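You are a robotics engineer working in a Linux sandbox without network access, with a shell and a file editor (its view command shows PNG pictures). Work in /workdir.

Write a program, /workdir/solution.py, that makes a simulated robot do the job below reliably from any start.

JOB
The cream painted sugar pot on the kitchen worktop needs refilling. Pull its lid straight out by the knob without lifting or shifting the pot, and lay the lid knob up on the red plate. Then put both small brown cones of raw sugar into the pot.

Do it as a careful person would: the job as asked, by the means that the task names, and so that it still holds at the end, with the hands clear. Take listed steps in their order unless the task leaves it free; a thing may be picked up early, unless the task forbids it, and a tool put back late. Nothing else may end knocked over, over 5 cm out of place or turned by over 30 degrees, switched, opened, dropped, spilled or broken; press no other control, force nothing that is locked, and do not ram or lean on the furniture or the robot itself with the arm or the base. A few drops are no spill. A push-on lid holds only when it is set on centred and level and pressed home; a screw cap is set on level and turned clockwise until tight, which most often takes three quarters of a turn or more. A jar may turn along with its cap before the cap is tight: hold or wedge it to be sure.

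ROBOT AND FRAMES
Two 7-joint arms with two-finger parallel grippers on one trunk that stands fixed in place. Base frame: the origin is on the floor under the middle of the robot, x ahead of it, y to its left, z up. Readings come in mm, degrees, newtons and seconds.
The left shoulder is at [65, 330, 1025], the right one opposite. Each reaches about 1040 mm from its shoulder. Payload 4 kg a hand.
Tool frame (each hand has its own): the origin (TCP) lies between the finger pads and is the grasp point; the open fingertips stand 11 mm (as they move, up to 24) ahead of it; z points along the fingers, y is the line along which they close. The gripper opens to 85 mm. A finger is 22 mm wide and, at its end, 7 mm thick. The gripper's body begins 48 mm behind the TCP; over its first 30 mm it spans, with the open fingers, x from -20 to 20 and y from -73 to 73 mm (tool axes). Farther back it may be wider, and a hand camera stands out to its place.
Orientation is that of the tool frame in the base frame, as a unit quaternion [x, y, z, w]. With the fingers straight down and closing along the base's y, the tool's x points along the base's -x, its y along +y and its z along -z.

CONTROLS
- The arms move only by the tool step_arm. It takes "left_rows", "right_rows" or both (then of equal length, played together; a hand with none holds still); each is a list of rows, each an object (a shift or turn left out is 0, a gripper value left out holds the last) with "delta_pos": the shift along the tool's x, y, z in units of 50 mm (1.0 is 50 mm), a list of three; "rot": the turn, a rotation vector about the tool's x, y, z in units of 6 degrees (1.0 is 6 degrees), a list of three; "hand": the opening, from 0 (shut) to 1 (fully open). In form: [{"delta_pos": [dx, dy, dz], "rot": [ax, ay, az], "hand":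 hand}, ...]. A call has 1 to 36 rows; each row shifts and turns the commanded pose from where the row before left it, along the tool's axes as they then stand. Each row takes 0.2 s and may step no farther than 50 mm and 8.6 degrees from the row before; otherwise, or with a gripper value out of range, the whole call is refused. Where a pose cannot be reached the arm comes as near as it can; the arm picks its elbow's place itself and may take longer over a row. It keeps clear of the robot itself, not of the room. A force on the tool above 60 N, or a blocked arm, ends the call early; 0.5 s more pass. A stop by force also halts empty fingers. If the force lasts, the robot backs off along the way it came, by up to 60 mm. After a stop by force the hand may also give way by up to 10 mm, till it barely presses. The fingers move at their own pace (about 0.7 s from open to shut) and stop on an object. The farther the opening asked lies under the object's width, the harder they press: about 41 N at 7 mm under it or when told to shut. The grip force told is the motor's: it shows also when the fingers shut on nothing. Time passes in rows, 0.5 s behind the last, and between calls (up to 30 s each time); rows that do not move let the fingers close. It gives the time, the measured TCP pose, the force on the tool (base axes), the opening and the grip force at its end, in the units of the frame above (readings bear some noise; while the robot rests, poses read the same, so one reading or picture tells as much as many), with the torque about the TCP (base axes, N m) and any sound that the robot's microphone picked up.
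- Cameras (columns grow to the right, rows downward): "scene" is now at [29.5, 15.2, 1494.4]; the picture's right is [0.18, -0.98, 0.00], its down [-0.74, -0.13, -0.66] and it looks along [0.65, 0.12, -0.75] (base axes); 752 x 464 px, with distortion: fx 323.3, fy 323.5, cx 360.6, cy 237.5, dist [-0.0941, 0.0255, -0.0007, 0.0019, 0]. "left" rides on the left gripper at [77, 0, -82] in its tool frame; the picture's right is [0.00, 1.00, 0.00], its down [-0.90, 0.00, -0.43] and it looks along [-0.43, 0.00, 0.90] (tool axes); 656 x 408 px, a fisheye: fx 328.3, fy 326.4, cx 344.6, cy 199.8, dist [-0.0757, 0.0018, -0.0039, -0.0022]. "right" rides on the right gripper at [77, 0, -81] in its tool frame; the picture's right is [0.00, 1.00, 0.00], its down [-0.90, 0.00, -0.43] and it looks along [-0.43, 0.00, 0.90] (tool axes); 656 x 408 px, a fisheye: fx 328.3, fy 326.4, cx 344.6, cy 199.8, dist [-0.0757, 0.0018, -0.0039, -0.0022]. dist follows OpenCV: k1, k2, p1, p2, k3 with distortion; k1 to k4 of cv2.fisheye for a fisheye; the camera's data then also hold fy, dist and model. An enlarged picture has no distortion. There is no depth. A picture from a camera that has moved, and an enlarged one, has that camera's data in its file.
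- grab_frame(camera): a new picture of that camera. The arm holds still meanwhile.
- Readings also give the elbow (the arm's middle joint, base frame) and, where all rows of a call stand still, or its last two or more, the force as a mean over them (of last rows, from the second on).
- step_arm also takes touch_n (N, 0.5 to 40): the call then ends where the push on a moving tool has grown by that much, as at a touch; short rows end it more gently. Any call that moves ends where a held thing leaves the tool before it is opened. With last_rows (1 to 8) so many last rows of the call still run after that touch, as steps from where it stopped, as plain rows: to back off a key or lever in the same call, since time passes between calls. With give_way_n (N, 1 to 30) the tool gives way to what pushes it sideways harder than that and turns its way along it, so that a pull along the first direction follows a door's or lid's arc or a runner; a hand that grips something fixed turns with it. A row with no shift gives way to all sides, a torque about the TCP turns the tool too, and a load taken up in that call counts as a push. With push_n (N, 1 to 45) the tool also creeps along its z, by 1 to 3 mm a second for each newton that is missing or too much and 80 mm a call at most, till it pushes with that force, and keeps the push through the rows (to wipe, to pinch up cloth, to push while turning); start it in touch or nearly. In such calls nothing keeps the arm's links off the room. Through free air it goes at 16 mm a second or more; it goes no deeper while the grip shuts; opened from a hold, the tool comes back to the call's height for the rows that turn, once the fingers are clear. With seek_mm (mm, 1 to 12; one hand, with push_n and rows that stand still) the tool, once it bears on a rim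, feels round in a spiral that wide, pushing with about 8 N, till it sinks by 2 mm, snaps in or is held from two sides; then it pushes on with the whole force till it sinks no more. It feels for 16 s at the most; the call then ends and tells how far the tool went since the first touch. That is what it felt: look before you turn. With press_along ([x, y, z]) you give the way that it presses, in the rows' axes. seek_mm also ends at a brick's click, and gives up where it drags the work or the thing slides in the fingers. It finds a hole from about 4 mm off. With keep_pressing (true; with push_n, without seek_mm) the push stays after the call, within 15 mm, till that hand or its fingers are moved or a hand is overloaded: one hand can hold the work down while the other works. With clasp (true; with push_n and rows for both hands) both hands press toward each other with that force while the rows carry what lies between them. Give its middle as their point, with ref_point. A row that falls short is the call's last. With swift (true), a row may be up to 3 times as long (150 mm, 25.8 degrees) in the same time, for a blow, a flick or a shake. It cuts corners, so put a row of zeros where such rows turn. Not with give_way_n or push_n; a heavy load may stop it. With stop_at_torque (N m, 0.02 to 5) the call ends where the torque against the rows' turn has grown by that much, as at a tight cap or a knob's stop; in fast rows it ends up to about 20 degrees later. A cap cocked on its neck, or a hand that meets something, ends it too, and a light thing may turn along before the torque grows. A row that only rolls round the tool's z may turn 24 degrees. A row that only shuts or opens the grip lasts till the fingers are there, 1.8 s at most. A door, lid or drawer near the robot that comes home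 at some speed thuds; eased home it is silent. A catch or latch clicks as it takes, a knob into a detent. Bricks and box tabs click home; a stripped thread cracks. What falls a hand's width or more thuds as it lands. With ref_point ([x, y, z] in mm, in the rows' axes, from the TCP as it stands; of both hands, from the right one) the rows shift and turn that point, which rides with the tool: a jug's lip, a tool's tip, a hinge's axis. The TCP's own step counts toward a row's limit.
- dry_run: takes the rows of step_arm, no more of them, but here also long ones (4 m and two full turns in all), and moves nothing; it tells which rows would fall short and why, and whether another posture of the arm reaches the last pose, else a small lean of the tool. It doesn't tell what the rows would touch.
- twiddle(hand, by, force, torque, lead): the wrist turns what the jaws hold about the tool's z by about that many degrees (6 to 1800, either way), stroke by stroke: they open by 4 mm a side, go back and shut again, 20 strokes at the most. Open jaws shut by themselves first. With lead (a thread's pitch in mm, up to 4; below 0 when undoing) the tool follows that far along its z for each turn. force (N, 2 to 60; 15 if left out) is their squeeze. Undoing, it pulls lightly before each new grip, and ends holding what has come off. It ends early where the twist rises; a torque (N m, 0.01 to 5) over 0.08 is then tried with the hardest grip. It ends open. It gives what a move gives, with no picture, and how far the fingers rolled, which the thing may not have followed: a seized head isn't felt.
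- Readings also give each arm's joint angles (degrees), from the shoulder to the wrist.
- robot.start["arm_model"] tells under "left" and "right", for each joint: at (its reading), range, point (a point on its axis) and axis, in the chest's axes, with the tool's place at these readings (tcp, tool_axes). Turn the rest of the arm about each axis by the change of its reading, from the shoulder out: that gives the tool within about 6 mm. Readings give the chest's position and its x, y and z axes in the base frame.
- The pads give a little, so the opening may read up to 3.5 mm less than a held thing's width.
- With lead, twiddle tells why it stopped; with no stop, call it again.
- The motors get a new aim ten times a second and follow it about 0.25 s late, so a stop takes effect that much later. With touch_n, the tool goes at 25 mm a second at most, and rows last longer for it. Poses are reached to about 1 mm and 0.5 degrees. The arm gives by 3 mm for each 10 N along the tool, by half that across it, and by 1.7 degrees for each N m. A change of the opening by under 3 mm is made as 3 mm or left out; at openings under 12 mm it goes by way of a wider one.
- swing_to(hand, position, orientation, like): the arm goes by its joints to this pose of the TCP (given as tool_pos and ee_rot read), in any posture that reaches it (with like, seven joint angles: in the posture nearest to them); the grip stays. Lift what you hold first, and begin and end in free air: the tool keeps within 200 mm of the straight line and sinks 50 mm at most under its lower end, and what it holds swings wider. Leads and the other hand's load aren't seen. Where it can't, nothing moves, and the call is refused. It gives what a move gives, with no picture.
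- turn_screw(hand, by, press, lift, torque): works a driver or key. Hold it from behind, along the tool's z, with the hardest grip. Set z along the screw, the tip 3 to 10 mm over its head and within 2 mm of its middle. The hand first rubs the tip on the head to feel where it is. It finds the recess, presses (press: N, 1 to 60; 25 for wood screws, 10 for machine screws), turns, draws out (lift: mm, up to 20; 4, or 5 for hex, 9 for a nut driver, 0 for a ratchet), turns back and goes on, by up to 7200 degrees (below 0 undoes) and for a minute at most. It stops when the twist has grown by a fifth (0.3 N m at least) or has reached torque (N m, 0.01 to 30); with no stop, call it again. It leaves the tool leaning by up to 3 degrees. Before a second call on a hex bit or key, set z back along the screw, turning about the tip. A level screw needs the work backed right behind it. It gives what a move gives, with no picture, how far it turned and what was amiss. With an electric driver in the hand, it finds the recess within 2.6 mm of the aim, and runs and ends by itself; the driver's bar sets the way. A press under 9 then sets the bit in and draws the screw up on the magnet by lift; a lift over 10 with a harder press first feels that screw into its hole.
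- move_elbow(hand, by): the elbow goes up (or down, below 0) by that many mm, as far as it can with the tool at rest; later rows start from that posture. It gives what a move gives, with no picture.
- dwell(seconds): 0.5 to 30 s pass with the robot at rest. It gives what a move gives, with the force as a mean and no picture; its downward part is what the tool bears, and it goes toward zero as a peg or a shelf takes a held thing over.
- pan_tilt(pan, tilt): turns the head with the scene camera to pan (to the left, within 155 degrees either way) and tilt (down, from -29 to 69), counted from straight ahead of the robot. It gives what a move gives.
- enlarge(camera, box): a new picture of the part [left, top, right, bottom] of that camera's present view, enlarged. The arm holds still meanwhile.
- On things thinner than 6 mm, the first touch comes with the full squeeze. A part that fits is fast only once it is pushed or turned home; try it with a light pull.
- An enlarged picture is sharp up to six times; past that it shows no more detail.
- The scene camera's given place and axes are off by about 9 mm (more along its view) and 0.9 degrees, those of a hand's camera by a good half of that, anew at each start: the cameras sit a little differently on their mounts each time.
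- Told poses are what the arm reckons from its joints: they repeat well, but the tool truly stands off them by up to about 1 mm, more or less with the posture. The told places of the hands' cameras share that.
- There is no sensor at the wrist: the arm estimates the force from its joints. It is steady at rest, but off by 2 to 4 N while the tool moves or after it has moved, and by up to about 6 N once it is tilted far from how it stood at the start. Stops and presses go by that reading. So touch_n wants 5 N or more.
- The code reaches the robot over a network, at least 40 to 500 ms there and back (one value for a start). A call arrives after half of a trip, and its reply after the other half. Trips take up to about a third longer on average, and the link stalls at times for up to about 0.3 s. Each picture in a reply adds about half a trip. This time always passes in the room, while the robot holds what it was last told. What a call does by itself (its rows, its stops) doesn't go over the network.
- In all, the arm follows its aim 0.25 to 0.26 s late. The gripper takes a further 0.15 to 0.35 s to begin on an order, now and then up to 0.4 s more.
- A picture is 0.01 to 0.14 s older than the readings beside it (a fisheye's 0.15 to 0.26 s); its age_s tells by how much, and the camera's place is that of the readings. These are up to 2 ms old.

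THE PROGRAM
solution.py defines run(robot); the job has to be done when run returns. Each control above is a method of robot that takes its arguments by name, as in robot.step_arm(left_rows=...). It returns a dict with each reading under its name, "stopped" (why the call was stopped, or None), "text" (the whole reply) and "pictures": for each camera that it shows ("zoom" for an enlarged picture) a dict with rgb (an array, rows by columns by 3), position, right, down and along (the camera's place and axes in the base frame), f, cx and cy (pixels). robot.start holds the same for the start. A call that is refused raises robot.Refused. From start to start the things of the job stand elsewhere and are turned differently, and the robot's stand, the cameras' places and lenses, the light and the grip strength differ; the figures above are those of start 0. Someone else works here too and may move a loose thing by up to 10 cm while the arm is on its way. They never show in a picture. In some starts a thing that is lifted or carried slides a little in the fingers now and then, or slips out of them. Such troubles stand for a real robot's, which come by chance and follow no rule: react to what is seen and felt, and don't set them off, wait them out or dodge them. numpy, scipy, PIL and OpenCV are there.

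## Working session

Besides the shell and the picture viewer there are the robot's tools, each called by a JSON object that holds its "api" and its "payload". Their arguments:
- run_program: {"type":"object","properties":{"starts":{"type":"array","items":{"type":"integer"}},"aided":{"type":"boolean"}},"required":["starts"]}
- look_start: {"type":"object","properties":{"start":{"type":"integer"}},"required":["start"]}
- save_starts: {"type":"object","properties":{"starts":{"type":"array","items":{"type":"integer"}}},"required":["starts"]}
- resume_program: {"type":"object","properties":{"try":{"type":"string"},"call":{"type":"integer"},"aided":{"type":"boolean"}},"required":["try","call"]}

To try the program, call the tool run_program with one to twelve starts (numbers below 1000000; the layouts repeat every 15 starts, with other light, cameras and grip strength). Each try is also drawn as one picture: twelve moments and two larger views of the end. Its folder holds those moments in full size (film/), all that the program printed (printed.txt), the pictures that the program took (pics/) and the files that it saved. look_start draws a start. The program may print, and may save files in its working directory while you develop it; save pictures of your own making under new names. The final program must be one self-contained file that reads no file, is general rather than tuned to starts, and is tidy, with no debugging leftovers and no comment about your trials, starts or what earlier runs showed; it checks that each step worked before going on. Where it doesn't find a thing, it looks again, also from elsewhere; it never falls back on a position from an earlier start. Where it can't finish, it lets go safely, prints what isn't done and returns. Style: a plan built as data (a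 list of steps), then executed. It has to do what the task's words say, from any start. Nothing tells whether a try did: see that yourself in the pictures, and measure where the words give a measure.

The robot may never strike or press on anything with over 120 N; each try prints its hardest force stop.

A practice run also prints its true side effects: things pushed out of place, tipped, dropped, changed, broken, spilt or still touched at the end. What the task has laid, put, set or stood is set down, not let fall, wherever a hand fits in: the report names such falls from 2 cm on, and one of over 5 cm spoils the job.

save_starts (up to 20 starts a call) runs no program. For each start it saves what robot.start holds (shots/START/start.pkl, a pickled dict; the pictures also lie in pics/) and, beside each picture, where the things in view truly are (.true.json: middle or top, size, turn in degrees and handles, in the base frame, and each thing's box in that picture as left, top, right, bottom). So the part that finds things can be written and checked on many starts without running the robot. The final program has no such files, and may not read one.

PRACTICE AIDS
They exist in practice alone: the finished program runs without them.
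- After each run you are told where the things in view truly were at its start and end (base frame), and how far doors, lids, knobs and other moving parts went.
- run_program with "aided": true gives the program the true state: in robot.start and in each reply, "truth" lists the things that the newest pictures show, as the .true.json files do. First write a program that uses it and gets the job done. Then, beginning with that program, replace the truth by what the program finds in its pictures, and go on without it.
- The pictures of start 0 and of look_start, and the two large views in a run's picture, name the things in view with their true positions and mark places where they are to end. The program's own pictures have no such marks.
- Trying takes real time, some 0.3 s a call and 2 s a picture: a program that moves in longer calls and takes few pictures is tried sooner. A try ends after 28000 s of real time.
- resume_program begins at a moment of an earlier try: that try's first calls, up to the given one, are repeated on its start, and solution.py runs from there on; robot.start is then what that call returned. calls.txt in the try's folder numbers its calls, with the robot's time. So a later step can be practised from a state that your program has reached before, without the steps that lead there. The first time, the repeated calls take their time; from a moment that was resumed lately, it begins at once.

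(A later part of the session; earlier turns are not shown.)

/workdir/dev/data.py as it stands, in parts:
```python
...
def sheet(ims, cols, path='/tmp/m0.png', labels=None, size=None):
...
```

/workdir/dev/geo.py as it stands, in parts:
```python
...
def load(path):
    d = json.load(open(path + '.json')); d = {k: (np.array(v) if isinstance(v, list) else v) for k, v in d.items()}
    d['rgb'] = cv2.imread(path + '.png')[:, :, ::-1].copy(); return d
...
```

```bash
cd /workdir/dev; cat p2_do.py
```

```text
# ---------------------------------------------------------------- moving

Pose = namedtuple('Pose', 'pos rot')
# An upright cylinder that the hand keeps away from.
Obstacle = namedtuple('Obstacle', 'centre radius top')


class Trouble(Exception):
    """An action did not work."""


class NoRoom(Trouble):
    """The hand cannot get at a thing."""


class Slipped(Trouble):
    """The held thing has left the fingers."""


def leaning(azimuth, lean, roll=0):
    """Fingers down and tipped by lean toward azimuth, the camera on that side unless rolled."""
    return Rotation.from_euler('ZYZ', [azimuth, 180 - lean, 180 + roll], degrees=True)


def squared(azimuth, lean, jaws):
    """Fingers down and tipped by lean toward azimuth, closing as nearly along jaws as that allows."""
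    z = leaning(azimuth, lean).apply(UP)
    y = unit(jaws - (jaws @ z) * z)
    return Rotation.from_matrix(np.c_[np.cross(y, z), y, z])


def tips_at(point, rot):
    return Pose(point - rot.apply([0, 0, TIP]), rot)


def backed(pose, by):
    return Pose(pose.pos - pose.rot.apply([0, 0, by]), pose.rot)


def raised(pose, by):
    return Pose(pose.pos + by * UP, pose.rot)


def between(start, end, step, turn):
    """Evenly spaced poses after start up to end, no more than step and turn apart."""
    shift, twist = end.pos - start.pos, (start.rot.inv() * end.rot).as_rotvec()
    count = max(1, math.ceil(np.linalg.norm(shift) / step), math.ceil(math.degrees(np.linalg.norm(twist)) / turn))
    return [Pose(start.pos + shift * share, start.rot * Rotation.from_rotvec(twist * share))
            for share in np.arange(1, count + 1) / count]


def trace(start, stops, step, turn=6):
    poses = [start]
    for stop in stops:
        poses += between(poses[-1], stop, step, turn)
    return poses


def hand_hull(opening):
    """Points all over fingers, gripper body, camera and wrist in the tool frame."""
    half = opening / 2
    fingers = [(11, half + 7, 23), (11, half + 10, 11), (11, half + 14, 0), (14, half + 31, -26)]
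    body = [(14, 68, -48), (14, 68, -66), (14, 68, -85), (40, 30, -110), (36, 32, -130), (33, 33, -150),
            (33, 33, -175), (33, 33, -200), (38, 38, -225), (40, 40, -250), (40, 40, -275), (40, 40, -300)]
    camera = [(62, 17, -84), (95, 17, -72), (105, 17, -105), (88, 47, -150), (-60, 17, -115)]
    points = [(x * side, y * across, z) for x, y, z in fingers for side, across in lattice([-1, 1], [-1, 1])]
    across = np.linspace(-1, 1, 7)
    points += [(x * side, y * share, z) for x, y, z in body for side, share in lattice([-1, 1], across)]
    return np.array(points + [(x, y * share, z) for x, y, z in camera for share in across])


def clearance(poses, hull, obstacles):
    points = np.concatenate([pose.pos + pose.rot.apply(hull) for pose in poses])
    gaps = [np.maximum(np.linalg.norm(points[:, :2] - centre[:2], axis=1) - radius, points[:, 2] - top).min()
            for centre, radius, top in obstacles]
    return min(gaps, default=1000.0)


class Arm:
    """One arm with its gripper and its hand camera."""

    def __init__(self, robot, side):
        self.robot, self.side, self.shoulder = robot, side, SHOULDERS[side]
        self.mount = CAMERA
        self.holding = False
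        self.read(robot.start)

    def read(self, reply):
        self.pose = Pose(np.array(reply[self.side + '_tool_pos'], float), Rotation.from_quat(reply[self.side + '_ee_rot']))
        self.width = reply[self.side + '_width']

    def play(self, rows, **options):
        """Play rows; tell whether a touch ended them, and raise Trouble at any other stop."""
        for first in range(0, len(rows), 36):
            reply = self.robot.step_arm(**{self.side + '_rows': rows[first:first + 36]}, **options)
            self.read(reply)
            stopped = reply['stopped']
            if self.holding and (self.width < 4 or 'left the tool' in (stopped or '')):
                self.release(20)
                raise Slipped('it slipped out of the fingers')
            if stopped and 'as much as was asked' in stopped:
                return True
            if stopped:
                raise Trouble(stopped)
        return False

    def rows(self, stops, step):
        """The rows that lead through the stops, and one more in which the arm comes to rest."""
        poses = trace(self.pose, stops, step)
        return [{'delta_pos': (a.rot.inv().apply(b.pos - a.pos) / 50).tolist(),
                 'rot': ((a.rot.inv() * b.rot).as_rotvec(degrees=True) / 6).tolist()}
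                for a, b in zip(poses, poses[1:] + poses[-1:])]

    def reaches(self, stops):
        rows = self.rows(stops, 30)
        return len(rows) > 36 or 'fall short' not in self.robot.dry_run(**{self.side + '_rows': rows})['text']

    def move(self, *stops, step=30, opening=None, **options):
        rows = self.rows(stops, step)
        if opening is not None:
            rows[0]['hand'] = opening / FULL
        touched = self.play(rows, **options)
        if not touched and np.linalg.norm(self.pose.pos - stops[-1].pos) > 12:
            raise Trouble('the arm fell short of its aim')

    def ease(self, goal, slack):
        """Creep toward goal until within slack of it or held up by something; tell whether it got there."""
        for _ in range(4):
            before = self.pose.pos
            self.move(goal, step=4, touch_n=5)
            if np.linalg.norm(self.pose.pos - goal.pos) <= slack:
                return True
            if np.linalg.norm(self.pose.pos - before) < 2.5:
                break
        return False

    def swing(self, goal):
        """Go to a pose in free air in the posture with the elbow up and the wrist unrolled."""
        turn = bearing(goal.pos - self.shoulder) * (-1 if self.side == 'left' else 1)
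        reply = self.robot.swing_to(hand=self.side, position=goal.pos.tolist(), orientation=goal.rot.as_quat().tolist(),
                                    like=[turn, 10, 0, 100, 0, 50, 0])
        self.read(reply)
        if reply['stopped']:
            raise Trouble(reply['stopped'])

    def grip(self, least, most):
        self.play([{'hand': 0.0}])
        if not least <= self.width <= most:
            self.release(AJAR)
            raise Trouble('the fingers did not get a proper hold')
        self.holding = True

    def release(self, opening):
        self.holding = False
        self.play([{'hand': opening / FULL}])

    def park(self):
        self.move(Pose(np.array([320.0, self.shoulder[1] * 0.9, max(self.pose.pos[2], WORKTOP + 290)]), self.pose.rot))

    def eye(self):
        return self.pose.pos + self.pose.rot.apply(self.mount)

    def look(self):
        return Picture(self.robot.grab_frame(camera=self.side)['pictures'][self.side], self.eye())

    def close_up(self, picture, centre, reach):
        """An enlargement of what lies within reach of centre in the present picture, or None if out of view."""
        pixels = picture.project(centre + reach * np.array([heading(angle) for angle in range(0, 360, 30)]))
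        size = picture.rgb.shape[1::-1]
        low, high = np.clip(pixels.min(0), 0, size), np.clip(pixels.max(0), 0, size)
        if (high - low).min() < 50:
            return None
        data = self.robot.enlarge(camera=self.side, box=[int(v) for v in (*low, *high)])['pictures']['zoom']
        return Picture(data, self.eye(), shrink=max(1.0, 0.5 * data['f'] / np.linalg.norm(centre - self.eye())))

    def strain(self, pose):
        """By how much a pose overstretches or cramps the arm, or takes the wrist too near the wall cabinet."""
        wrist = pose.pos + pose.rot.apply(WRIST)
        reach = np.linalg.norm(wrist - self.shoulder)
        return max(0, reach - 710) + max(0, 300 - reach) / 2 + max(0, wrist[2] - HEADROOM)


# ---------------------------------------------------------------- the job

def knob_up(lid):
    return lid[5] > 0.5


def lid_grip(lid, azimuth, lean):
    """The tool pose that pinches the knob of a lid in the given pose."""
    tilt = Rotation.from_rotvec(unit(np.cross(UP, lid[3:])) * math.acos(min(1.0, lid[5])))
    height = 25.4 + 11 * math.sin(math.radians(max(lean, 35)))
    return tips_at(lid[:3] + tilt.apply(height * UP + 6 * heading(azimuth)), tilt * leaning(azimuth, lean))


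def rim_grip(lid, azimuth, lean, side):
    """The tool pose that pinches an overturned lid by its rim, with the knob on that side of the tool's y."""
    axis, rot = lid[3:], squared(azimuth, lean, side * lid[3:])
    fingers = rot.apply(UP)
    return tips_at(lid[:3] + 29 * unit((fingers @ axis) * axis - fingers) + 5 * axis, rot)


def cone_grip(cone, rot):
    """The tool pose that pinches a standing cone by its upper half, or a lying one round its waist."""
    if cone[5] > 0.7:
        return tips_at(cone[:3] + 1.5 * UP, rot)
    x, y, z = rot.as_matrix()[2]
    depth = max(0.0, 11.3 - 11 * abs(x) - 26 * abs(y))
    return tips_at(cone[:3] + rot.apply([0, 0, depth / -z]), rot)


class Job:
    """What is known of the things, and the actions of the plan."""

    def __init__(self, robot):
        self.robot = robot
        self.arms = {side: Arm(robot, side) for side in SHOULDERS}
        self.arm = None
        self.pot = self.plate = self.lid = None
        self.clutter = []
        self.cones = []         # poses of the cones known to be on the worktop
        self.cones_left = 2
        self.sugar_seen = 0     # brown area in the pot's mouth at the last look
        self.load = None        # hull of the held thing in the tool frame
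        self.taken_at = None    # tool pose at which it was taken
        self.grip_lean = None

    # ------------------------------------------------------------ places and ways

    def centre(self):
        return np.mean([place for place in (self.pot, self.plate) if place is not None], axis=0)

    def ground(self, point):
        return WORKTOP + 6 if apart(point, self.plate) < 75 else WORKTOP

    def obstacles(self, but=()):
        things = {'clutter': self.clutter, 'cones': [Obstacle(cone, 19, cone[2] + 18) for cone in self.cones]}
        if self.pot is not None:
            things['pot'] = [Obstacle(self.pot, 52, WORKTOP + 65), Obstacle(self.pot, 45, RIM)]
        if self.plate is not None:
            things['plate'] = [Obstacle(self.plate, 100, WORKTOP + 17)]
        if self.lid is not None and not self.arm.holding:
            rim = self.lid[2] + 14 + 26 * math.hypot(self.lid[3], self.lid[4])
            things['lid'] = [Obstacle(self.lid, 45, rim), Obstacle(self.lid, 25, self.lid[2] + 40)]
        return [obstacle for name, group in things.items() if name not in but for obstacle in group]

    def hull(self):
        return np.r_[hand_hull(self.arm.width), self.load] if self.arm.holding else hand_hull(AJAR)

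    def choose(self, point, pose_for, leans, but=(), rolls=(0,), cost=lambda pose: 0, run_up=45):
        """The (azimuth, lean, roll) with which pose_for gives the roomiest and easiest pose near point."""
        ahead, hull, obstacles = bearing(point[:3] - self.arm.shoulder), hand_hull(AJAR), self.obstacles(but)
        options = []
        for turn, lean, roll in lattice(np.arange(-90, 91, 10), leans, rolls):
            pose = pose_for(ahead + turn, lean, roll)
            way_in = [backed(pose, run_up), backed(pose, run_up / 2), pose]
            room, strain = clearance(way_in, hull, obstacles), max(map(self.arm.strain, way_in))
            effort = 0.3 * abs(turn) + abs(lean - leans[0]) + 0.4 * abs(roll) + cost(pose)
            effort += 5 * strain + 2 * max(0, 25 - room) + 10 * max(0, 6 - room)
            if room > -6 and effort < 600:
                options.append((effort, (ahead + turn, lean, roll), way_in))
        if not options:
            raise NoRoom('there is no room for the hand')
        options.sort(key=lambda option: option[0])
        refused = []
        for _, way, way_in in options:
            if len(refused) < 6 and all((rot.inv() * way_in[0].rot).magnitude() > 0.3 for rot in refused):
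                if self.arm.reaches(way_in):
                    return way
                refused.append(way_in[0].rot)
        return options[0][1]

    def travel(self, goal, preferred=(), opening=None):
        """Go to goal by the first way that keeps clear of the things, else by the one with the most room."""
        start, hull, obstacles = self.arm.pose, self.hull(), self.obstacles()
        height = min(max(start.pos[2], goal.pos[2]), WORKTOP + 165)
        upper, lower = (start, goal) if start.pos[2] > goal.pos[2] else (goal, start)
        over = Pose(at(lower.pos, max(height, lower.pos[2])), upper.rot)
        ways = [*preferred, [], [over]]
        for detour, angle in lattice([60, 120], np.arange(0, 360, 45)):
            aside = Pose(at((start.pos + goal.pos) / 2 + detour * heading(angle), over.pos[2]), upper.rot)
            if self.arm.strain(aside) < 20:
                ways.append([over, aside] if lower is start else [aside, over])
        enough = min(15, clearance([start, goal], hull, obstacles) - 1)
        way = max(ways, key=lambda way: min(enough, clearance(trace(start, [*way, goal], 15), hull, obstacles)))
        self.arm.move(*way, goal, step=20 if self.arm.holding else 30, opening=opening)

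    def viewpoint(self, aside, tip_down=0):
        """A pose high before the worktop from which the hand camera overlooks it."""
        azimuth, far = bearing(self.centre() - self.arm.shoulder), apart(self.centre(), self.arm.shoulder)
        out = max(far - 290, 290)
        rot = leaning(azimuth, np.clip(25.5 + math.degrees(math.atan2(far - 150 - out, 390)), 22, 45) - tip_down)
        eye = at(self.arm.shoulder + out * heading(azimuth) + aside * heading(azimuth + 90), WORKTOP + 390)
        return Pose(eye - rot.apply(CAMERA), rot)

    def viewpoints(self):
        """Take the hand to one overlooking pose after another, and give the picture from each."""
        for aside, tip_down in ((70, 0), (-70, 0), (0, 15), (170, 0), (-170, 0)):
            self.travel(self.viewpoint(aside, tip_down), opening=None if self.arm.holding else FULL)
            yield self.arm.look()

    def hover(self, point, behind, height, leans, aside=0):
        """Take the hand to a pose behind and above point, from which its camera looks down on it."""
        def pose_for(azimuth, lean, _):
            place = at(point, height) - behind * heading(azimuth) + aside * heading(azimuth + 90)
            return Pose(place, leaning(azimuth, lean))
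        self.travel(pose_for(*self.choose(point, pose_for, leans, ['lid', 'pot'], run_up=10)), opening=AJAR)
        return self.arm.look()

    def relocate(self, shape, place):
        """Where a thing that stood at place is now: seen from here, else from the overlooking poses."""
        found = find([self.arm.look()], shape, place, 130)
        if found is not None:
            return found
        for picture in self.viewpoints():
            found = find([picture], shape, place, 250)
            if found is not None:
< truncated lines 320-387 >
...- the lid

    def match_lid(self, pictures, centre, reach):
        """The lid's pose in the pictures, or None; a level lid is fitted at the height of what bears it."""
        lid = find_lid(pictures, centre, reach, [self.pot] + [thing.centre for thing in self.clutter])
        if lid is None or lid[5] < math.cos(math.radians(4)):
            return lid
        support = RIM if lid[2] > WORKTOP + 50 else self.ground(lid)
        eye = pictures[0].eye
        resting = eye + (lid[:3] - eye) * (support - eye[2]) / (lid[2] - eye[2])
        return refine(pictures, LID, np.r_[resting, UP]).pose

    def spot_lid(self):
        """Look for the lid all over the worktop, in pairs of overlooking pictures."""
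        before = None
        for picture in self.viewpoints():
            lid = None if before is None else self.match_lid([before, picture], self.centre(), 380)
            if lid is not None:
                return lid
            before = picture
        raise Trouble('the lid is nowhere to be seen')

    def see_lid(self):
        """Find the lid from close by, looking for it from farther off where it is not there."""
        for _ in range(4):
            height = max(self.lid[2] + 78, WORKTOP + 150) if knob_up(self.lid) else WORKTOP + 165
            pictures = [self.hover(self.lid, 65, height, (32, 36, 40), aside)
                        for aside in ((0,) if knob_up(self.lid) else (50, -50))]
            lid = self.match_lid(pictures, self.lid[:3], 140)
            moved = math.inf if lid is None else apart(lid, self.lid)
            self.lid = self.spot_lid() if lid is None else lid
            if moved < 30:
                return pictures[-1]
        raise Trouble('the lid does not stay in its place')

    def tip_lid(self):
        """Push an overturned lid over its knob, so that its raised edge comes to the near side."""
        origin, axis = self.lid[:3], self.lid[3:]
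        ahead = unit(at(axis, 0) + 0.1 * unit(at(origin - self.arm.shoulder, 0)))
        pivot = origin + 40 * axis - 8.85 * unit(np.cross(np.cross(axis, ahead + UP), axis))

        def stroke(azimuth, lean, _):
            rot = squared(azimuth, lean, np.cross(ahead, UP))
            return [tips_at(pivot + along * ahead + up * UP, rot) for along, up in ((-18, 70), (46, 47), (66, 30))]
        way = self.choose(origin, lambda *way: stroke(*way)[-1], (32, 26, 38), ['lid', 'plate'],
                          cost=lambda pose: 150 * (0.6 - pose.rot.apply(UP) @ ahead))
        start, *ends = stroke(*way)
        self.travel(backed(start, 25), opening=30)
        for pose in (start, *ends):
            if not self.arm.ease(pose, 3):
                break
        self.lid = np.r_[origin + 58 * ahead, axis * [-1, -1, 1]]
        self.arm.move(backed(self.arm.pose, 70), step=12)

    def turn_lid(self):
        """Take an overturned lid by its raised rim, roll it over and lay it in the plate, far edge first."""
        lid, hull = self.lid, hand_hull(AJAR)

        def awkward(pose):
            camera, _, fingers = pose.rot.as_matrix().T
            misfit = abs(fingers @ lid[3:])
            if misfit > 0.36 or (pose.pos + pose.rot.apply(hull))[:, 2].min() < WORKTOP + 20:
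                return math.inf
            return 150 * misfit + 30 * (1 - camera @ leaning(bearing(lid[:3] - self.arm.shoulder), 45).apply([1, 0, 0]))
        way = self.choose(lid, lambda *way: rim_grip(lid, *way), (44, 28, 36, 52, 60), ['lid'], (1, -1), awkward)
        pose, side = rim_grip(lid, *way), way[2]
        self.travel(backed(pose, 45), [[raised(backed(pose, 45), 70)]], opening=AJAR)
        self.pinch(pose, lid, LID, (7, 26))
        self.arm.move(backed(pose, 45), step=6)

        def laying(azimuth, lean, _):
            rot = squared(azimuth, lean, side * UP)
            far_edge = self.plate + 6 * UP + 44 * heading(azimuth)
            return tips_at(far_edge + rot.apply([0, 5 * side, -74]), rot)
        ahead = bearing(self.plate - self.arm.shoulder)
        upright = tips_at(self.plate + 125 * UP - 30 * heading(ahead), leaning(ahead, 42))
        self.travel(upright, [[Pose(at(self.arm.pose.pos, upright.pos[2]), pose.rot)]])
        rest = laying(*self.choose(self.plate, laying, (52, 47), ['plate']))
        self.travel(raised(rest, 22), [[raised(rest, 55)]])
        self.arm.ease(raised(rest, -12), 1)
        self.arm.release(AJAR)
        self.lid = np.r_[self.plate + 6 * UP, UP]
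        self.arm.move(backed(self.arm.pose, 35), step=5)
        self.arm.move(raised(backed(self.arm.pose, 10), 70))

    def right_lid(self):
        """Bring a lid that has fallen on its head knob up again."""
        for _ in range(6):
            if knob_up(self.lid):
                return
            try:
                self.turn_lid()
            except NoRoom:
                if self.arm.holding:
                    raise
                self.tip_lid()
            self.see_lid()
        raise Trouble('the lid still lies on its head')

    def take_lid(self):
        if self.lid[2] > WORKTOP + 80 and apart(self.lid, self.pot) > 25:
            self.pot = at(self.lid, WORKTOP)
        but = ['lid', 'pot'] if self.lid[2] > WORKTOP + 60 else ['lid', 'plate']
        azimuth, lean, _ = self.choose(self.lid, lambda a, l, _: lid_grip(self.lid, a, l), (31, 35, 39, 44, 49), but)
        self.travel(backed(lid_grip(self.lid, azimuth, lean), 28))
        lid = self.match_lid([self.arm.look()], self.lid[:3], 14)
        if lid is None or apart(lid, self.lid) > 5:
            raise Trouble('the lid has moved')
        self.lid, self.grip_lean = lid, lean
        self.pinch(lid_grip(lid, azimuth, lean), lid, LID, (18, 26))
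        self.arm.move(raised(self.arm.pose, 26), step=6)

    def lay_lid(self):
        def resting():
            lid = np.r_[self.plate + 6 * UP, UP]
            way = self.choose(lid, lambda a, l, _: lid_grip(lid, a, l), (self.grip_lean,), ['plate'])
            return lid_grip(lid, *way[:2])
        try:
            for _ in range(3):
                start, above = self.arm.pose, raised(resting(), 30)
                clear = Pose(start.pos + 110 * unit(at(above.pos - start.pos, 0)), above.rot)
                self.travel(above, [[clear]] if start.pos[2] > WORKTOP + 120 else [])
                plate = self.relocate(PLATE, self.plate)
                moved, self.plate = apart(plate, self.plate), plate
                if moved < 8 and self.arm.pose.pos[2] < above.pos[2] + 10:
                    break
            else:
                raise Trouble('the plate does not stay in its place')
            rest = resting()
            self.arm.move(raised(rest, 18), step=8)
            self.arm.ease(raised(rest, -6), 10)
        except Slipped:
            below = self.arm.pose.pos
            self.lid = np.r_[at(below, RIM if apart(below, self.pot) < 45 else self.ground(below)), UP]
            raise
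        if self.arm.pose.pos[2] > rest.pos[2] + 14:
            raise Trouble('the lid met something above the plate')
        self.arm.release(AJAR)
        self.lid = np.r_[self.plate + 6 * UP, UP]
        self.arm.move(backed(self.arm.pose, 35), step=10)

    def lid_is_laid(self):
        plate = find([self.see_lid()], PLATE, self.plate, 130)
        self.plate = self.plate if plate is None else plate
        level = self.lid[5] > math.cos(math.radians(8)) and self.lid[2] < WORKTOP + 20
        return plate is not None and level and apart(self.lid, plate) < 25

    def check_lid(self):
        if not self.lid_is_laid():
            raise Trouble('the lid does not lie level in the plate')

    def keep_lid(self):
        if not self.lid_is_laid():
            self.right_lid()
            self.take_lid()
            self.lay_lid()
            self.check_lid()

    # ------------------------------------------------------------ the cones

    def scan(self, picture, centre, reach):
        """The cones outside the pot within reach of centre, from an enlargement of the present picture."""
        near = self.arm.close_up(picture, at(centre, WORKTOP + 18), reach + 28)
        if near is None:
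            return []
        return [cone for cone in find_cones(near, centre, reach, self.ground(centre)) if apart(cone, self.pot) > 45]

    def note(self, cones):
        self.cones = cones + [old for old in self.cones if all(apart(old, cone) > 24 for cone in cones)]

    def look_for_cones(self):
        """Search the worktop piece by piece until the cones that are still out are known."""
        if len(self.cones) >= self.cones_left:
            return
        azimuth = bearing(self.pot - self.arm.shoulder)
        pieces = [self.pot - near * heading(azimuth) + aside * heading(azimuth + 90)
                  for aside in (0, 200, -200) for near in (170, 370, -30)]
        for picture in self.viewpoints():
            for piece in pieces:
                spots = piece + lattice([-80, -40, 0, 40, 80], [-80, -40, 0, 40, 80], [0])
                if picture.sample(picture.mask(BROWN), picture.project(spots)).mean() > 0.1:
                    self.note(self.scan(picture, piece, 142))
                if len(self.cones) >= self.cones_left:
                    return
        if not self.cones:
            raise Trouble('no cone is in sight')

    def take_cone(self):
        self.cones.sort(key=lambda cone: apart(cone, self.pot))
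        expected = self.cones[0]
        picture = self.hover(expected, 65, WORKTOP + 150, (25, 30, 35))
        seen = self.scan(picture, expected, 125)
        del self.cones[0]
        self.note(seen)
        if not seen:
            raise Trouble('the cone is not where it was')
        cone = min(seen, key=lambda cone: apart(cone, expected))
        self.cones = [other for other in self.cones if other is not cone]
        try:
            if cone[5] > 0.7:
                way = self.choose(cone, lambda *way: cone_grip(cone, leaning(*way)), (25, 18, 12, 32, 38))
            else:
                def askew(pose):
                    jaws = pose.rot.apply([0, 1, 0])
                    return 200 * abs(jaws @ cone[3:]) + 120 * abs(jaws[2])
                way = self.choose(cone, lambda *way: cone_grip(cone, leaning(*way)), (15, 8, 0, 22, 30),
                                  rolls=(0, -25, 25, -50, 50), cost=askew)
            rot = leaning(*way)
            self.travel(backed(cone_grip(cone, rot), 45))
            again = self.scan(self.arm.look(), cone, 14)
            if not again or apart(again[0], cone) > 4 or again[0][3:] @ cone[3:] < 0.9:
                raise Trouble('the cone has moved')
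            cone = again[0]
            self.pinch(cone_grip(cone, rot), cone, CONE, (20, 37))
            self.arm.move(raised(self.arm.pose, 18), step=6)
        except Trouble:
            self.cones.append(cone)
            raise

    def carry_cone(self):
        """Carry the cone low to the pot, lift it over the rim and lower it into the neck."""
        def entry(azimuth, lean, _=0):
            return Pose(self.pot + 87 * UP, leaning(azimuth, lean))
        for _ in range(3):
            azimuth, lean, _ = self.choose(self.pot, entry, (25, 30, 35), ['pot'])
            start, rot = self.arm.pose.pos, leaning(azimuth, lean)
            above = Pose(at(self.pot - 24 * heading(azimuth), WORKTOP + 150), rot)
            outward = unit(at(start - self.pot, 0))
            foot = Pose(at(self.pot + min(115, apart(start, self.pot)) * outward, start[2] + 5), rot)
            ways = [[foot, Pose(at(place, above.pos[2]), rot)] for place in (self.pot + 70 * outward, foot.pos)]
            self.travel(above, ways if start[2] < WORKTOP + 100 else [])
            pot = self.relocate(OPEN_POT, self.pot)
            moved, self.pot = apart(pot, self.pot), pot
            if moved < 6 and np.linalg.norm(self.arm.pose.pos - above.pos) < 15:
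                break
        else:
            raise Trouble('the pot does not stay in its place')
        neck = entry(azimuth, lean)
        self.arm.move(backed(neck, 55), step=12)
        self.arm.ease(backed(neck, 30), 3)
        if not self.arm.ease(backed(neck, -1), 16):
            self.arm.move(backed(neck, 70), step=10)
            raise Trouble('the cone did not go into the pot')

    def put_cone(self):
        try:
            self.carry_cone()
            self.arm.release(self.arm.width + 4.5)
        except Trouble as trouble:
            if isinstance(trouble, Slipped) and apart(self.arm.pose.pos, self.pot) < 60:
                return
            self.cones.append(np.r_[at(self.taken_at.pos if self.arm.holding else self.arm.pose.pos, WORKTOP + 18), UP])
            raise

    def check_pot(self):
        """Draw the fingers out of the pot and see that it holds more sugar than before."""
        self.arm.move(backed(self.arm.pose, max(1, WORKTOP + 135 - self.arm.pose.pos[2])), step=10)
        picture = self.hover(self.pot, 50, WORKTOP + 152, (25, 30, 35))
        pot = find([picture], OPEN_POT, self.pot, 130)
        if pot is None:
            raise Trouble('the pot is out of sight')
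        self.pot = pot
        area = sugar_area(self.arm.close_up(picture, pot + 90 * UP, 50), pot)
        if area < self.sugar_seen + 60:
            raise Trouble('no new cone shows in the pot')
        self.sugar_seen, self.cones_left = area, self.cones_left - 1

    def withdraw(self):
        self.let_go()
        self.travel(self.viewpoint(0), opening=FULL)


# ---------------------------------------------------------------- the plan

# A step's actions run in order; after trouble the hand lets go safely and the step begins anew.
Step = namedtuple('Step', 'name actions tries')
CONE_ACTIONS = [Job.look_for_cones, Job.take_cone, Job.put_cone, Job.check_pot]
PLAN = [
    Step('find the pot and the plate', [Job.find_work, Job.survey], 2),
    Step('lay the lid on the plate', [Job.see_lid, Job.right_lid, Job.take_lid, Job.lay_lid, Job.check_lid], 8),
    Step('put the first cone into the pot', CONE_ACTIONS, 10),
    Step('put the second cone into the pot', CONE_ACTIONS, 10),
    Step('see that the lid still lies on the plate', [Job.keep_lid], 3),
    Step('take the hand clear', [Job.withdraw], 2),
]


def attempt(job, name, actions):
    """Run actions in order; tell whether all of them worked."""
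    try:
        for action in actions:
            action(job)
    except (Trouble, job.robot.Refused) as trouble:
        print(f'{name}: {trouble}')
        return False
    return True


def run(robot):
    job = Job(robot)
    for index, step in enumerate(PLAN):
        for _ in range(step.tries):
            if attempt(job, step.name, step.actions):
                break
            if job.arm:
                attempt(job, 'let go', [Job.let_go])
        else:
            if job.arm:
                attempt(job, 'take the hand clear', [Job.withdraw])
            print('Not done:', '; '.join(step.name for step in PLAN[index:]))
            return
    print('Done: the lid lies on the plate and both cones are in the pot.')
```

```bash
cd /workdir/dev; sed -n 312,392p p2_do.py; echo -----; cat p3_dbg.py; echo ----; cat data.py; echo ----; cat lg.py; cat sm.py; cat x6.py
```

```text
    def relocate(self, shape, place):
        """Where a thing that stood at place is now: seen from here, else from the overlooking poses."""
        found = find([self.arm.look()], shape, place, 130)
        if found is not None:
            return found
        for picture in self.viewpoints():
            found = find([picture], shape, place, 250)
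            if found is not None:
                return found
        raise Trouble('the pot or the plate is out of sight')

    # ------------------------------------------------------------ finding the work

    def find_work(self):
        """Find pot or plate with the head camera, and pick the arm on that side."""
        pan, tilt = self.robot.start['head pan, tilt']
        pictures = [Picture(self.robot.start['pictures']['scene'])]
        for turn in (0, 40, -40, 80, -80, None):
            ahead = np.array([400.0, 0, 0])
            self.pot, self.plate = find(pictures, SHUT_POT, ahead, 1000), find(pictures, PLATE, ahead, 1000)
            if self.pot is not None or self.plate is not None:
                break
            if turn is None:
                raise Trouble('neither pot nor plate is in sight')
            for arm in self.arms.values():
                arm.park()
            self.robot.pan_tilt(pan=pan + turn, tilt=tilt)
            pictures = [Picture(self.robot.grab_frame(camera='scene')['pictures']['scene'])]
        arm, spare = sorted(self.arms.values(), key=lambda arm: apart(arm.shoulder, self.centre()))
        spare.park()
        self.arm = arm
        arm.swing(self.viewpoint(70))

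    def survey(self):
        """Place the hand camera by the fingers in its pictures, then find pot, plate and the tall things."""
        shots = []
        for picture in self.viewpoints():
            shots.append((picture, self.arm.pose))
            mount = camera_mount([(picture, pose.rot) for picture, pose in shots]) if len(shots) > 1 else None
            if mount is None:
                continue
            self.arm.mount = mount
            for picture, pose in shots:
                picture.eye = pose.pos + pose.rot.apply(mount)
            pictures = [picture for picture, _ in shots]
            pot, plate = (find(pictures, shape, self.centre(), 400) for shape in (SHUT_POT, PLATE))
            if pot is None or plate is None:
                continue
            self.pot, self.plate, self.lid = pot, plate, np.r_[pot + 92 * UP, UP]
            tall = [(find(pictures, shape, pot, 500), radius, WORKTOP + height)
                    for shape, radius, height in ((TUB, 79, 162), (BOTTLE, 52, 275))]
            self.clutter = [Obstacle(*thing) for thing in tall if thing[0] is not None]
            return
        raise Trouble('pot and plate were not both found')

    # ------------------------------------------------------------ taking hold

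    def pinch(self, pose, thing, shape, widths):
        """Close in on a thing from just above it and grip it."""
        if not self.arm.ease(pose, 3):
            raise Trouble('the fingers met something on the way down')
        self.arm.grip(*widths)
        rims, _ = spokes(thing[None], self.arm.eye(), 12)
        points = np.concatenate([thing[:3] + h * thing[3:] + r * rims[0] for r, h, _ in shape.profile])
        self.load, self.taken_at = pose.rot.inv().apply(points - pose.pos), pose

    def let_go(self):
        """Set down whatever is held, where it was taken, and draw the hand back from the things."""
        if self.arm.holding:
            self.travel(raised(self.taken_at, 25))
            self.arm.ease(Pose(at(self.taken_at.pos, WORKTOP + TIP), self.taken_at.rot), 1)
            self.arm.release(AJAR)
        if self.arm.pose.pos[2] < WORKTOP + 145:
            self.arm.move(backed(self.arm.pose, 45), step=12)

    # ------------------------------------------------------------ the lid

    def match_lid(self, pictures, centre, reach):
        """The lid's pose in the pictures, or None; a level lid is fitted at the height of what bears it."""
        lid = find_lid(pictures, centre, reach, [self.pot] + [thing.centre for thing in self.clutter])
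        if lid is None or lid[5] < math.cos(math.radians(4)):
-----


import builtins, pickle, time, traceback
_log = open('log.txt', 'w'); _keep = []
np.set_printoptions(precision=1, suppress=True, linewidth=200)
def log(*a): builtins.print(*a, file=_log, flush=True)
def print(*a): log('PRINT', *a); builtins.print(*a)
_truth = {}
class _Proxy:
    def __init__(s, r): s._r = r; s.start = r.start; s.Refused = r.Refused
    def __getattr__(s, n):
        f = getattr(s._r, n)
        def g(**kw):
            r = f(**kw)
            if 'left_tool_pos' in r:
                log('  ', n, len(kw.get('left_rows', [])), 't', r['t'], 'pos', r['left_tool_pos'], 'F', r['left_force'], 'w', r['left_width'], 'g', r['left_grip_force'], 'J', [round(v) for v in r['left_joint angles']], r['stopped'] or '')
            elif n == 'dry_run':
                if 'fall short' in r['text']: log('   dry', r['text'][25:140])
            else:
                T = [(t['name'].split()[-1], t['centre'], t.get('tilt')) for t in r.get('truth', []) if 'sugar' in t['name'] or 'plate' in t['name']]
                log('  ', n, len(_keep), kw.get('box', ''), T if n == 'grab_frame' else '')
                r = dict(r); r['eye'] = _job[0].arm.eye() if _job and _job[0].arm else None; _keep.append(r)
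            return r
        return g
_job = []
def _wrap(name):
    f = globals()[name]
    def g(*a, **k):
        t = time.process_time(); r = f(*a, **k)
        log('    ', name, '->', r, '%.1fs' % (time.process_time() - t)); return r
    globals()[name] = g
for _n in ('find', 'find_cones', 'find_lid', 'sugar_area', 'camera_mount'): _wrap(_n)
_ba = best_apart
def best_apart(m, s):
    if s in (CONE, LID, UPSET_LID) and m: log('       scores', ' '.join('%.2f%s' % (x.score, '' if x.pose[5] > .7 else 'L') for x in sorted(m, key=lambda x: -x.score)))
    return _ba(m, s)
_ch = Job.choose
def _choose(self, *a, **k):
    r = _ch(self, *a, **k); log('     choose', np.array(r) - [bearing(a[0] - self.arm.shoulder), 0, 0] if len(a[0]) == 3 else np.array(r) - [bearing(a[0][:3] - self.arm.shoulder), 0, 0]); return r
Job.choose = _choose
def _act(name):
    f = getattr(Job, name)
    def g(self):
        if name == 'turn_lid': log('ACT lid w %.0f tilt %.0f' % ((bearing(self.lid[3:]) - bearing(self.lid[:3] - self.arm.shoulder) + 180) % 360 - 180, math.degrees(math.acos(self.lid[5]))))
        else: log('ACT', name)
        return f(self)
    setattr(Job, name, g)
for _n in ('turn_lid', 'tip_lid'): _act(_n)
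_at = attempt
def attempt(job, name, actions):
    _job[:] = [job]
    def w(f):
        def g(j): log('==', f.__name__); return f(j)
        return g
    return _at(job, name, [w(f) for f in actions])
_run = run
def run(robot):
    t = time.process_time()
    try: _run(_Proxy(robot))
    except Exception: log(traceback.format_exc()); raise
    finally: log('CPU', time.process_time() - t); pickle.dump([robot.start] + _keep, open('keep2.pkl', 'wb'))
----
import pickle, glob, numpy as np, cv2
def runs(pat='00[567]_*'):
    return sorted(d for d in glob.glob('/workdir/runs/' + pat) if glob.glob(d + '/keep.pkl'))
def keep(d): return pickle.load(open(d + '/keep.pkl', 'rb'))
def pic(r): return list(r['pictures'].values())[0]
def truth(r, key): return [t for t in r['truth'] if key in t['name']]
def sheet(ims, cols, path='/tmp/m0.png', labels=None, size=None):
    out = []
    for k, i in enumerate(ims):
        i = np.ascontiguousarray(np.clip(i, 0, 255).astype(np.uint8))
        if i.ndim == 2: i = cv2.cvtColor(i, cv2.COLOR_GRAY2RGB)
        if size: i = cv2.resize(i, size, interpolation=cv2.INTER_AREA)
        i = i[:, :, ::-1].copy()
        if labels: cv2.putText(i, str(labels[k]), (2, 12), 0, 0.42, (0, 255, 255), 1)
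        out.append(i)
    H = max(i.shape[0] for i in out); W = max(i.shape[1] for i in out)
    S = np.zeros((H * -(-len(out) // cols), W * cols, 3), np.uint8)
    for k, i in enumerate(out): S[k // cols * H:k // cols * H + i.shape[0], k % cols * W:k % cols * W + i.shape[1]] = i
    cv2.imwrite(path, S)
from scipy.spatial.transform import Rotation as Rot
_a=np.radians(25.5); MOUNT=np.array([[0,1,0],[-np.cos(_a),0,-np.sin(_a)],[-np.sin(_a),0,np.cos(_a)]])
def toolrot(p): return Rot.from_matrix(np.array([p['right'],p['down'],p['along']]).T@MOUNT)
----
import sys,re,ast
# compact log: lg.py run [from] [to]
L=open('/workdir/runs/'+sys.argv[1]+'/log.txt').read().splitlines()
a=int(sys.argv[2]) if len(sys.argv)>2 else 0; b=int(sys.argv[3]) if len(sys.argv)>3 else len(L)
prev=set()
for i,l in enumerate(L[:b]):
    if 'grab_frame' in l and '[' in l:
        T=[(n,tuple(int(v) for v in c),t) for n,c,t in ast.literal_eval(l[l.index('['):])]
        l=l[:l.index('[')]+' '.join('%s%s%s'%(n,list(c),'/%s'%t if t else '') for n,c,t in T if (n,c,t) not in prev); prev|=set(T)
    l=re.sub(r' J \[.*?\]','',l); l=re.sub(r'\s+',' ',l).replace('array','').replace('step_arm','sa').replace('the force on the tool changed by as much as was asked','TOUCH').replace('(left hand)','')
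    if i>=a: print(i,l[:150])
import sys,glob,re
for d in sorted(glob.glob('/workdir/runs/'+sys.argv[1]+'_*')):
    print(d.split('/')[-1])
    L=open(d+'/log.txt').read().splitlines()
    for i,l in enumerate(L):
        if l.startswith(('DROP','END')):
            T=eval(l[l.index('['):]); print('  ',l[:l.index('[')],' '.join('%s%s%s'%(n,c[:2] if n not in ('lid','sugar') else c,'/%d'%t if t else '') for n,c,t in sorted(T,key=lambda t:t[0])).replace(', ',','))
        elif l.startswith(('PRINT','Trace','   dry','CPU')) and 'Done' not in l: print('     ',i,l[:110])
        elif l.startswith('ACT'): print('     ',i,l)

_rng = np.random.default_rng()
def _state(job, tag):
    job.travel(job.viewpoint(0), opening=FULL)
    r = job.robot.grab_frame(camera='left')
    log(tag, [(t['name'].split()[-1], [int(v) for v in t['centre']], t.get('tilt')) for t in r['truth'] if 'sugar' in t['name'] or 'plate' in t['name']])
def _drop(job):
    arm = job.arm
    azimuth = bearing(job.pot - arm.shoulder)
    start, rot = arm.pose.pos, leaning(azimuth, 25)
    above = Pose(at(job.pot - 24 * heading(azimuth), WORKTOP + 150), rot)
    outward = unit(at(start - job.pot, 0))
    foot = Pose(at(job.pot + min(115, apart(start, job.pot)) * outward, start[2] + 5), rot)
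    job.travel(foot)
    rows = arm.rows([Pose(at(job.pot + 70 * outward, above.pos[2]), rot), above], 20)
    n = int(_rng.choice([1, 2, 3, 3, 4, 4]))
    rows = rows[:n + 3]
    rows[n]['hand'] = 40 / 85
    arm.holding = False
    arm.play(rows)
    job.cones.append(np.r_[at(arm.pose.pos, WORKTOP + 18), UP])
    arm.move(backed(arm.pose, 40))
    _state(job, 'DROP %d' % n)
_cycle = Step('cycle', [Job.look_for_cones, Job.take_cone, _drop], 5)
PLAN = PLAN[:2] + [_cycle] * 3 + [PLAN[2]] + [_cycle] * 2 + PLAN[3:] + [Step('end', [lambda job: _state(job, 'END')], 1)]
```

```bash
cd /workdir; ls; ls runs | tr '\n' ' '; ls shots | tr '\n' ' '; nproc; free -g; ls runs/018_start70
```

```text
dev
pics
runs
shots
solution.py
start0
002_start0 003_start0 004_start0 005_start1 005_start10 005_start2 006_start11 006_start12 006_start13 006_start14 006_start15 006_start3 006_start4 006_start5 006_start6 006_start7 006_start8 006_start9 007_start10 007_start12 007_start14 007_start15 007_start6 008_start0 009_start1 009_start10 009_start12 009_start13 009_start14 009_start15 009_start6 009_start8 010_start0 011_start17 011_start18 011_start19 011_start20 011_start22 011_start24 011_start25 011_start26 012_start30 012_start31 012_start32 012_start33 012_start36 012_start39 012_start40 012_start42 013_start31 014_start31 015_start39 016_start30 017_start45 017_start46 017_start47 017_start51 017_start55 017_start57 018_start60 018_start61 018_start63 018_start66 018_start70 018_start71 0 1 10 11 12 13 14 2 3 4 5 6 7 8 9 2
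               total        used        free      shared  buff/cache   available
Mem:               3           0           3           0           0           3
Swap:              0           0           0
calls.txt
film
film.png
keep2.pkl
log.txt
pics
printed.txt
solution.py
```

{"api": "save_starts", "payload": {"starts": [70,72,73,74,75,76,77,78,79,80,81,82,83,84,85,86,87,88,89,90]}}

```text
shots/70: start.pkl, pics/000_scene.true.json, pics/000_right.true.json, pics/000_left.true.json
shots/72: start.pkl, pics/000_scene.true.json, pics/000_right.true.json, pics/000_left.true.json
shots/73: start.pkl, pics/000_scene.true.json, pics/000_right.true.json, pics/000_left.true.json
shots/74: start.pkl, pics/000_scene.true.json, pics/000_right.true.json, pics/000_left.true.json
shots/75: start.pkl, pics/000_scene.true.json, pics/000_right.true.json, pics/000_left.true.json
shots/76: start.pkl, pics/000_scene.true.json, pics/000_right.true.json, pics/000_left.true.json
shots/77: start.pkl, pics/000_scene.true.json, pics/000_right.true.json, pics/000_left.true.json
shots/78: start.pkl, pics/000_scene.true.json, pics/000_right.true.json, pics/000_left.true.json
shots/79: start.pkl, pics/000_scene.true.json, pics/000_right.true.json, pics/000_left.true.json
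shots/80: start.pkl, pics/000_scene.true.json, pics/000_right.true.json, pics/000_left.true.json
shots/81: start.pkl, pics/000_scene.true.json, pics/000_right.true.json, pics/000_left.true.json
shots/82: start.pkl, pics/000_scene.true.json, pics/000_right.true.json, pics/000_left.true.json
shots/83: start.pkl, pics/000_scene.true.json, pics/000_right.true.json, pics/000_left.true.json
shots/84: start.pkl, pics/000_scene.true.json, pics/000_right.true.json, pics/000_left.true.json
shots/85: start.pkl, pics/000_scene.true.json, pics/000_right.true.json, pics/000_left.true.json
shots/86: start.pkl, pics/000_scene.true.json, pics/000_right.true.json, pics/000_left.true.json
shots/87: start.pkl, pics/000_scene.true.json, pics/000_right.true.json, pics/000_left.true.json
shots/88: start.pkl, pics/000_scene.true.json, pics/000_right.true.json, pics/000_left.true.json
shots/89: start.pkl, pics/000_scene.true.json, pics/000_right.true.json, pics/000_left.true.json
shots/90: start.pkl, pics/000_scene.true.json, pics/000_right.true.json, pics/000_left.true.json
```

{"api": "save_starts", "payload": {"starts": [91,92,93,94,95,96,97,98,99,100,101,102,103,104,105,106,107,108,109,110]}}

```text
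shots/91: start.pkl, pics/000_scene.true.json, pics/000_right.true.json, pics/000_left.true.json
shots/92: start.pkl, pics/000_scene.true.json, pics/000_right.true.json, pics/000_left.true.json
shots/93: start.pkl, pics/000_scene.true.json, pics/000_right.true.json, pics/000_left.true.json
shots/94: start.pkl, pics/000_scene.true.json, pics/000_right.true.json, pics/000_left.true.json
shots/95: start.pkl, pics/000_scene.true.json, pics/000_right.true.json, pics/000_left.true.json
shots/96: start.pkl, pics/000_scene.true.json, pics/000_right.true.json, pics/000_left.true.json
shots/97: start.pkl, pics/000_scene.true.json, pics/000_right.true.json, pics/000_left.true.json
shots/98: start.pkl, pics/000_scene.true.json, pics/000_right.true.json, pics/000_left.true.json
shots/99: start.pkl, pics/000_scene.true.json, pics/000_right.true.json, pics/000_left.true.json
shots/100: start.pkl, pics/000_scene.true.json, pics/000_right.true.json, pics/000_left.true.json
shots/101: start.pkl, pics/000_scene.true.json, pics/000_right.true.json, pics/000_left.true.json
shots/102: start.pkl, pics/000_scene.true.json, pics/000_right.true.json, pics/000_left.true.json
shots/103: start.pkl, pics/000_scene.true.json, pics/000_right.true.json, pics/000_left.true.json
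shots/104: start.pkl, pics/000_scene.true.json, pics/000_right.true.json, pics/000_left.true.json
shots/105: start.pkl, pics/000_scene.true.json, pics/000_right.true.json, pics/000_left.true.json
shots/106: start.pkl, pics/000_scene.true.json, pics/000_right.true.json, pics/000_left.true.json
shots/107: start.pkl, pics/000_scene.true.json, pics/000_right.true.json, pics/000_left.true.json
shots/108: start.pkl, pics/000_scene.true.json, pics/000_right.true.json, pics/000_left.true.json
shots/109: start.pkl, pics/000_scene.true.json, pics/000_right.true.json, pics/000_left.true.json
shots/110: start.pkl, pics/000_scene.true.json, pics/000_right.true.json, pics/000_left.true.json
```

{"api": "save_starts", "payload": {"starts": [111,112,113,114,115,116,117,118,119,120,121,122,123,124,125,126,127,128,129,130]}}

```text
shots/111: start.pkl, pics/000_scene.true.json, pics/000_right.true.json, pics/000_left.true.json
shots/112: start.pkl, pics/000_scene.true.json, pics/000_right.true.json, pics/000_left.true.json
shots/113: start.pkl, pics/000_scene.true.json, pics/000_right.true.json, pics/000_left.true.json
shots/114: start.pkl, pics/000_scene.true.json, pics/000_right.true.json, pics/000_left.true.json
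shots/115: start.pkl, pics/000_scene.true.json, pics/000_right.true.json, pics/000_left.true.json
shots/116: start.pkl, pics/000_scene.true.json, pics/000_right.true.json, pics/000_left.true.json
shots/117: start.pkl, pics/000_scene.true.json, pics/000_right.true.json, pics/000_left.true.json
shots/118: start.pkl, pics/000_scene.true.json, pics/000_right.true.json, pics/000_left.true.json
shots/119: start.pkl, pics/000_scene.true.json, pics/000_right.true.json, pics/000_left.true.json
shots/120: start.pkl, pics/000_scene.true.json, pics/000_right.true.json, pics/000_left.true.json
shots/121: start.pkl, pics/000_scene.true.json, pics/000_right.true.json, pics/000_left.true.json
shots/122: start.pkl, pics/000_scene.true.json, pics/000_right.true.json, pics/000_left.true.json
shots/123: start.pkl, pics/000_scene.true.json, pics/000_right.true.json, pics/000_left.true.json
shots/124: start.pkl, pics/000_scene.true.json, pics/000_right.true.json, pics/000_left.true.json
shots/125: start.pkl, pics/000_scene.true.json, pics/000_right.true.json, pics/000_left.true.json
shots/126: start.pkl, pics/000_scene.true.json, pics/000_right.true.json, pics/000_left.true.json
shots/127: start.pkl, pics/000_scene.true.json, pics/000_right.true.json, pics/000_left.true.json
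shots/128: start.pkl, pics/000_scene.true.json, pics/000_right.true.json, pics/000_left.true.json
shots/129: start.pkl, pics/000_scene.true.json, pics/000_right.true.json, pics/000_left.true.json
shots/130: start.pkl, pics/000_scene.true.json, pics/000_right.true.json, pics/000_left.true.json
```

```bash
cd /workdir/dev; cat > w1.py <<'E'
import pickle,glob,sys,numpy as np
from data import *
ds=sorted(glob.glob('/workdir/shots/*'),key=lambda d:int(d.split('/')[-1]))
ims=[];lab=[]
for d in ds[15:]:
    s=pickle.load(open(d+'/start.pkl','rb'))
    ims.append(s['pictures']['scene']['rgb']);lab.append(d.split('/')[-1])
sheet(ims,8,labels=lab,size=(235,145))
ims=[]
for d in ds[15:]:
    s=pickle.load(open(d+'/start.pkl','rb'))
    ims.append(s['pictures']['left']['rgb'])
sheet(ims,8,labels=lab,size=(235,145),path='/tmp/m1.png')
E
python3 w1.py
```

```text
(no output)
```

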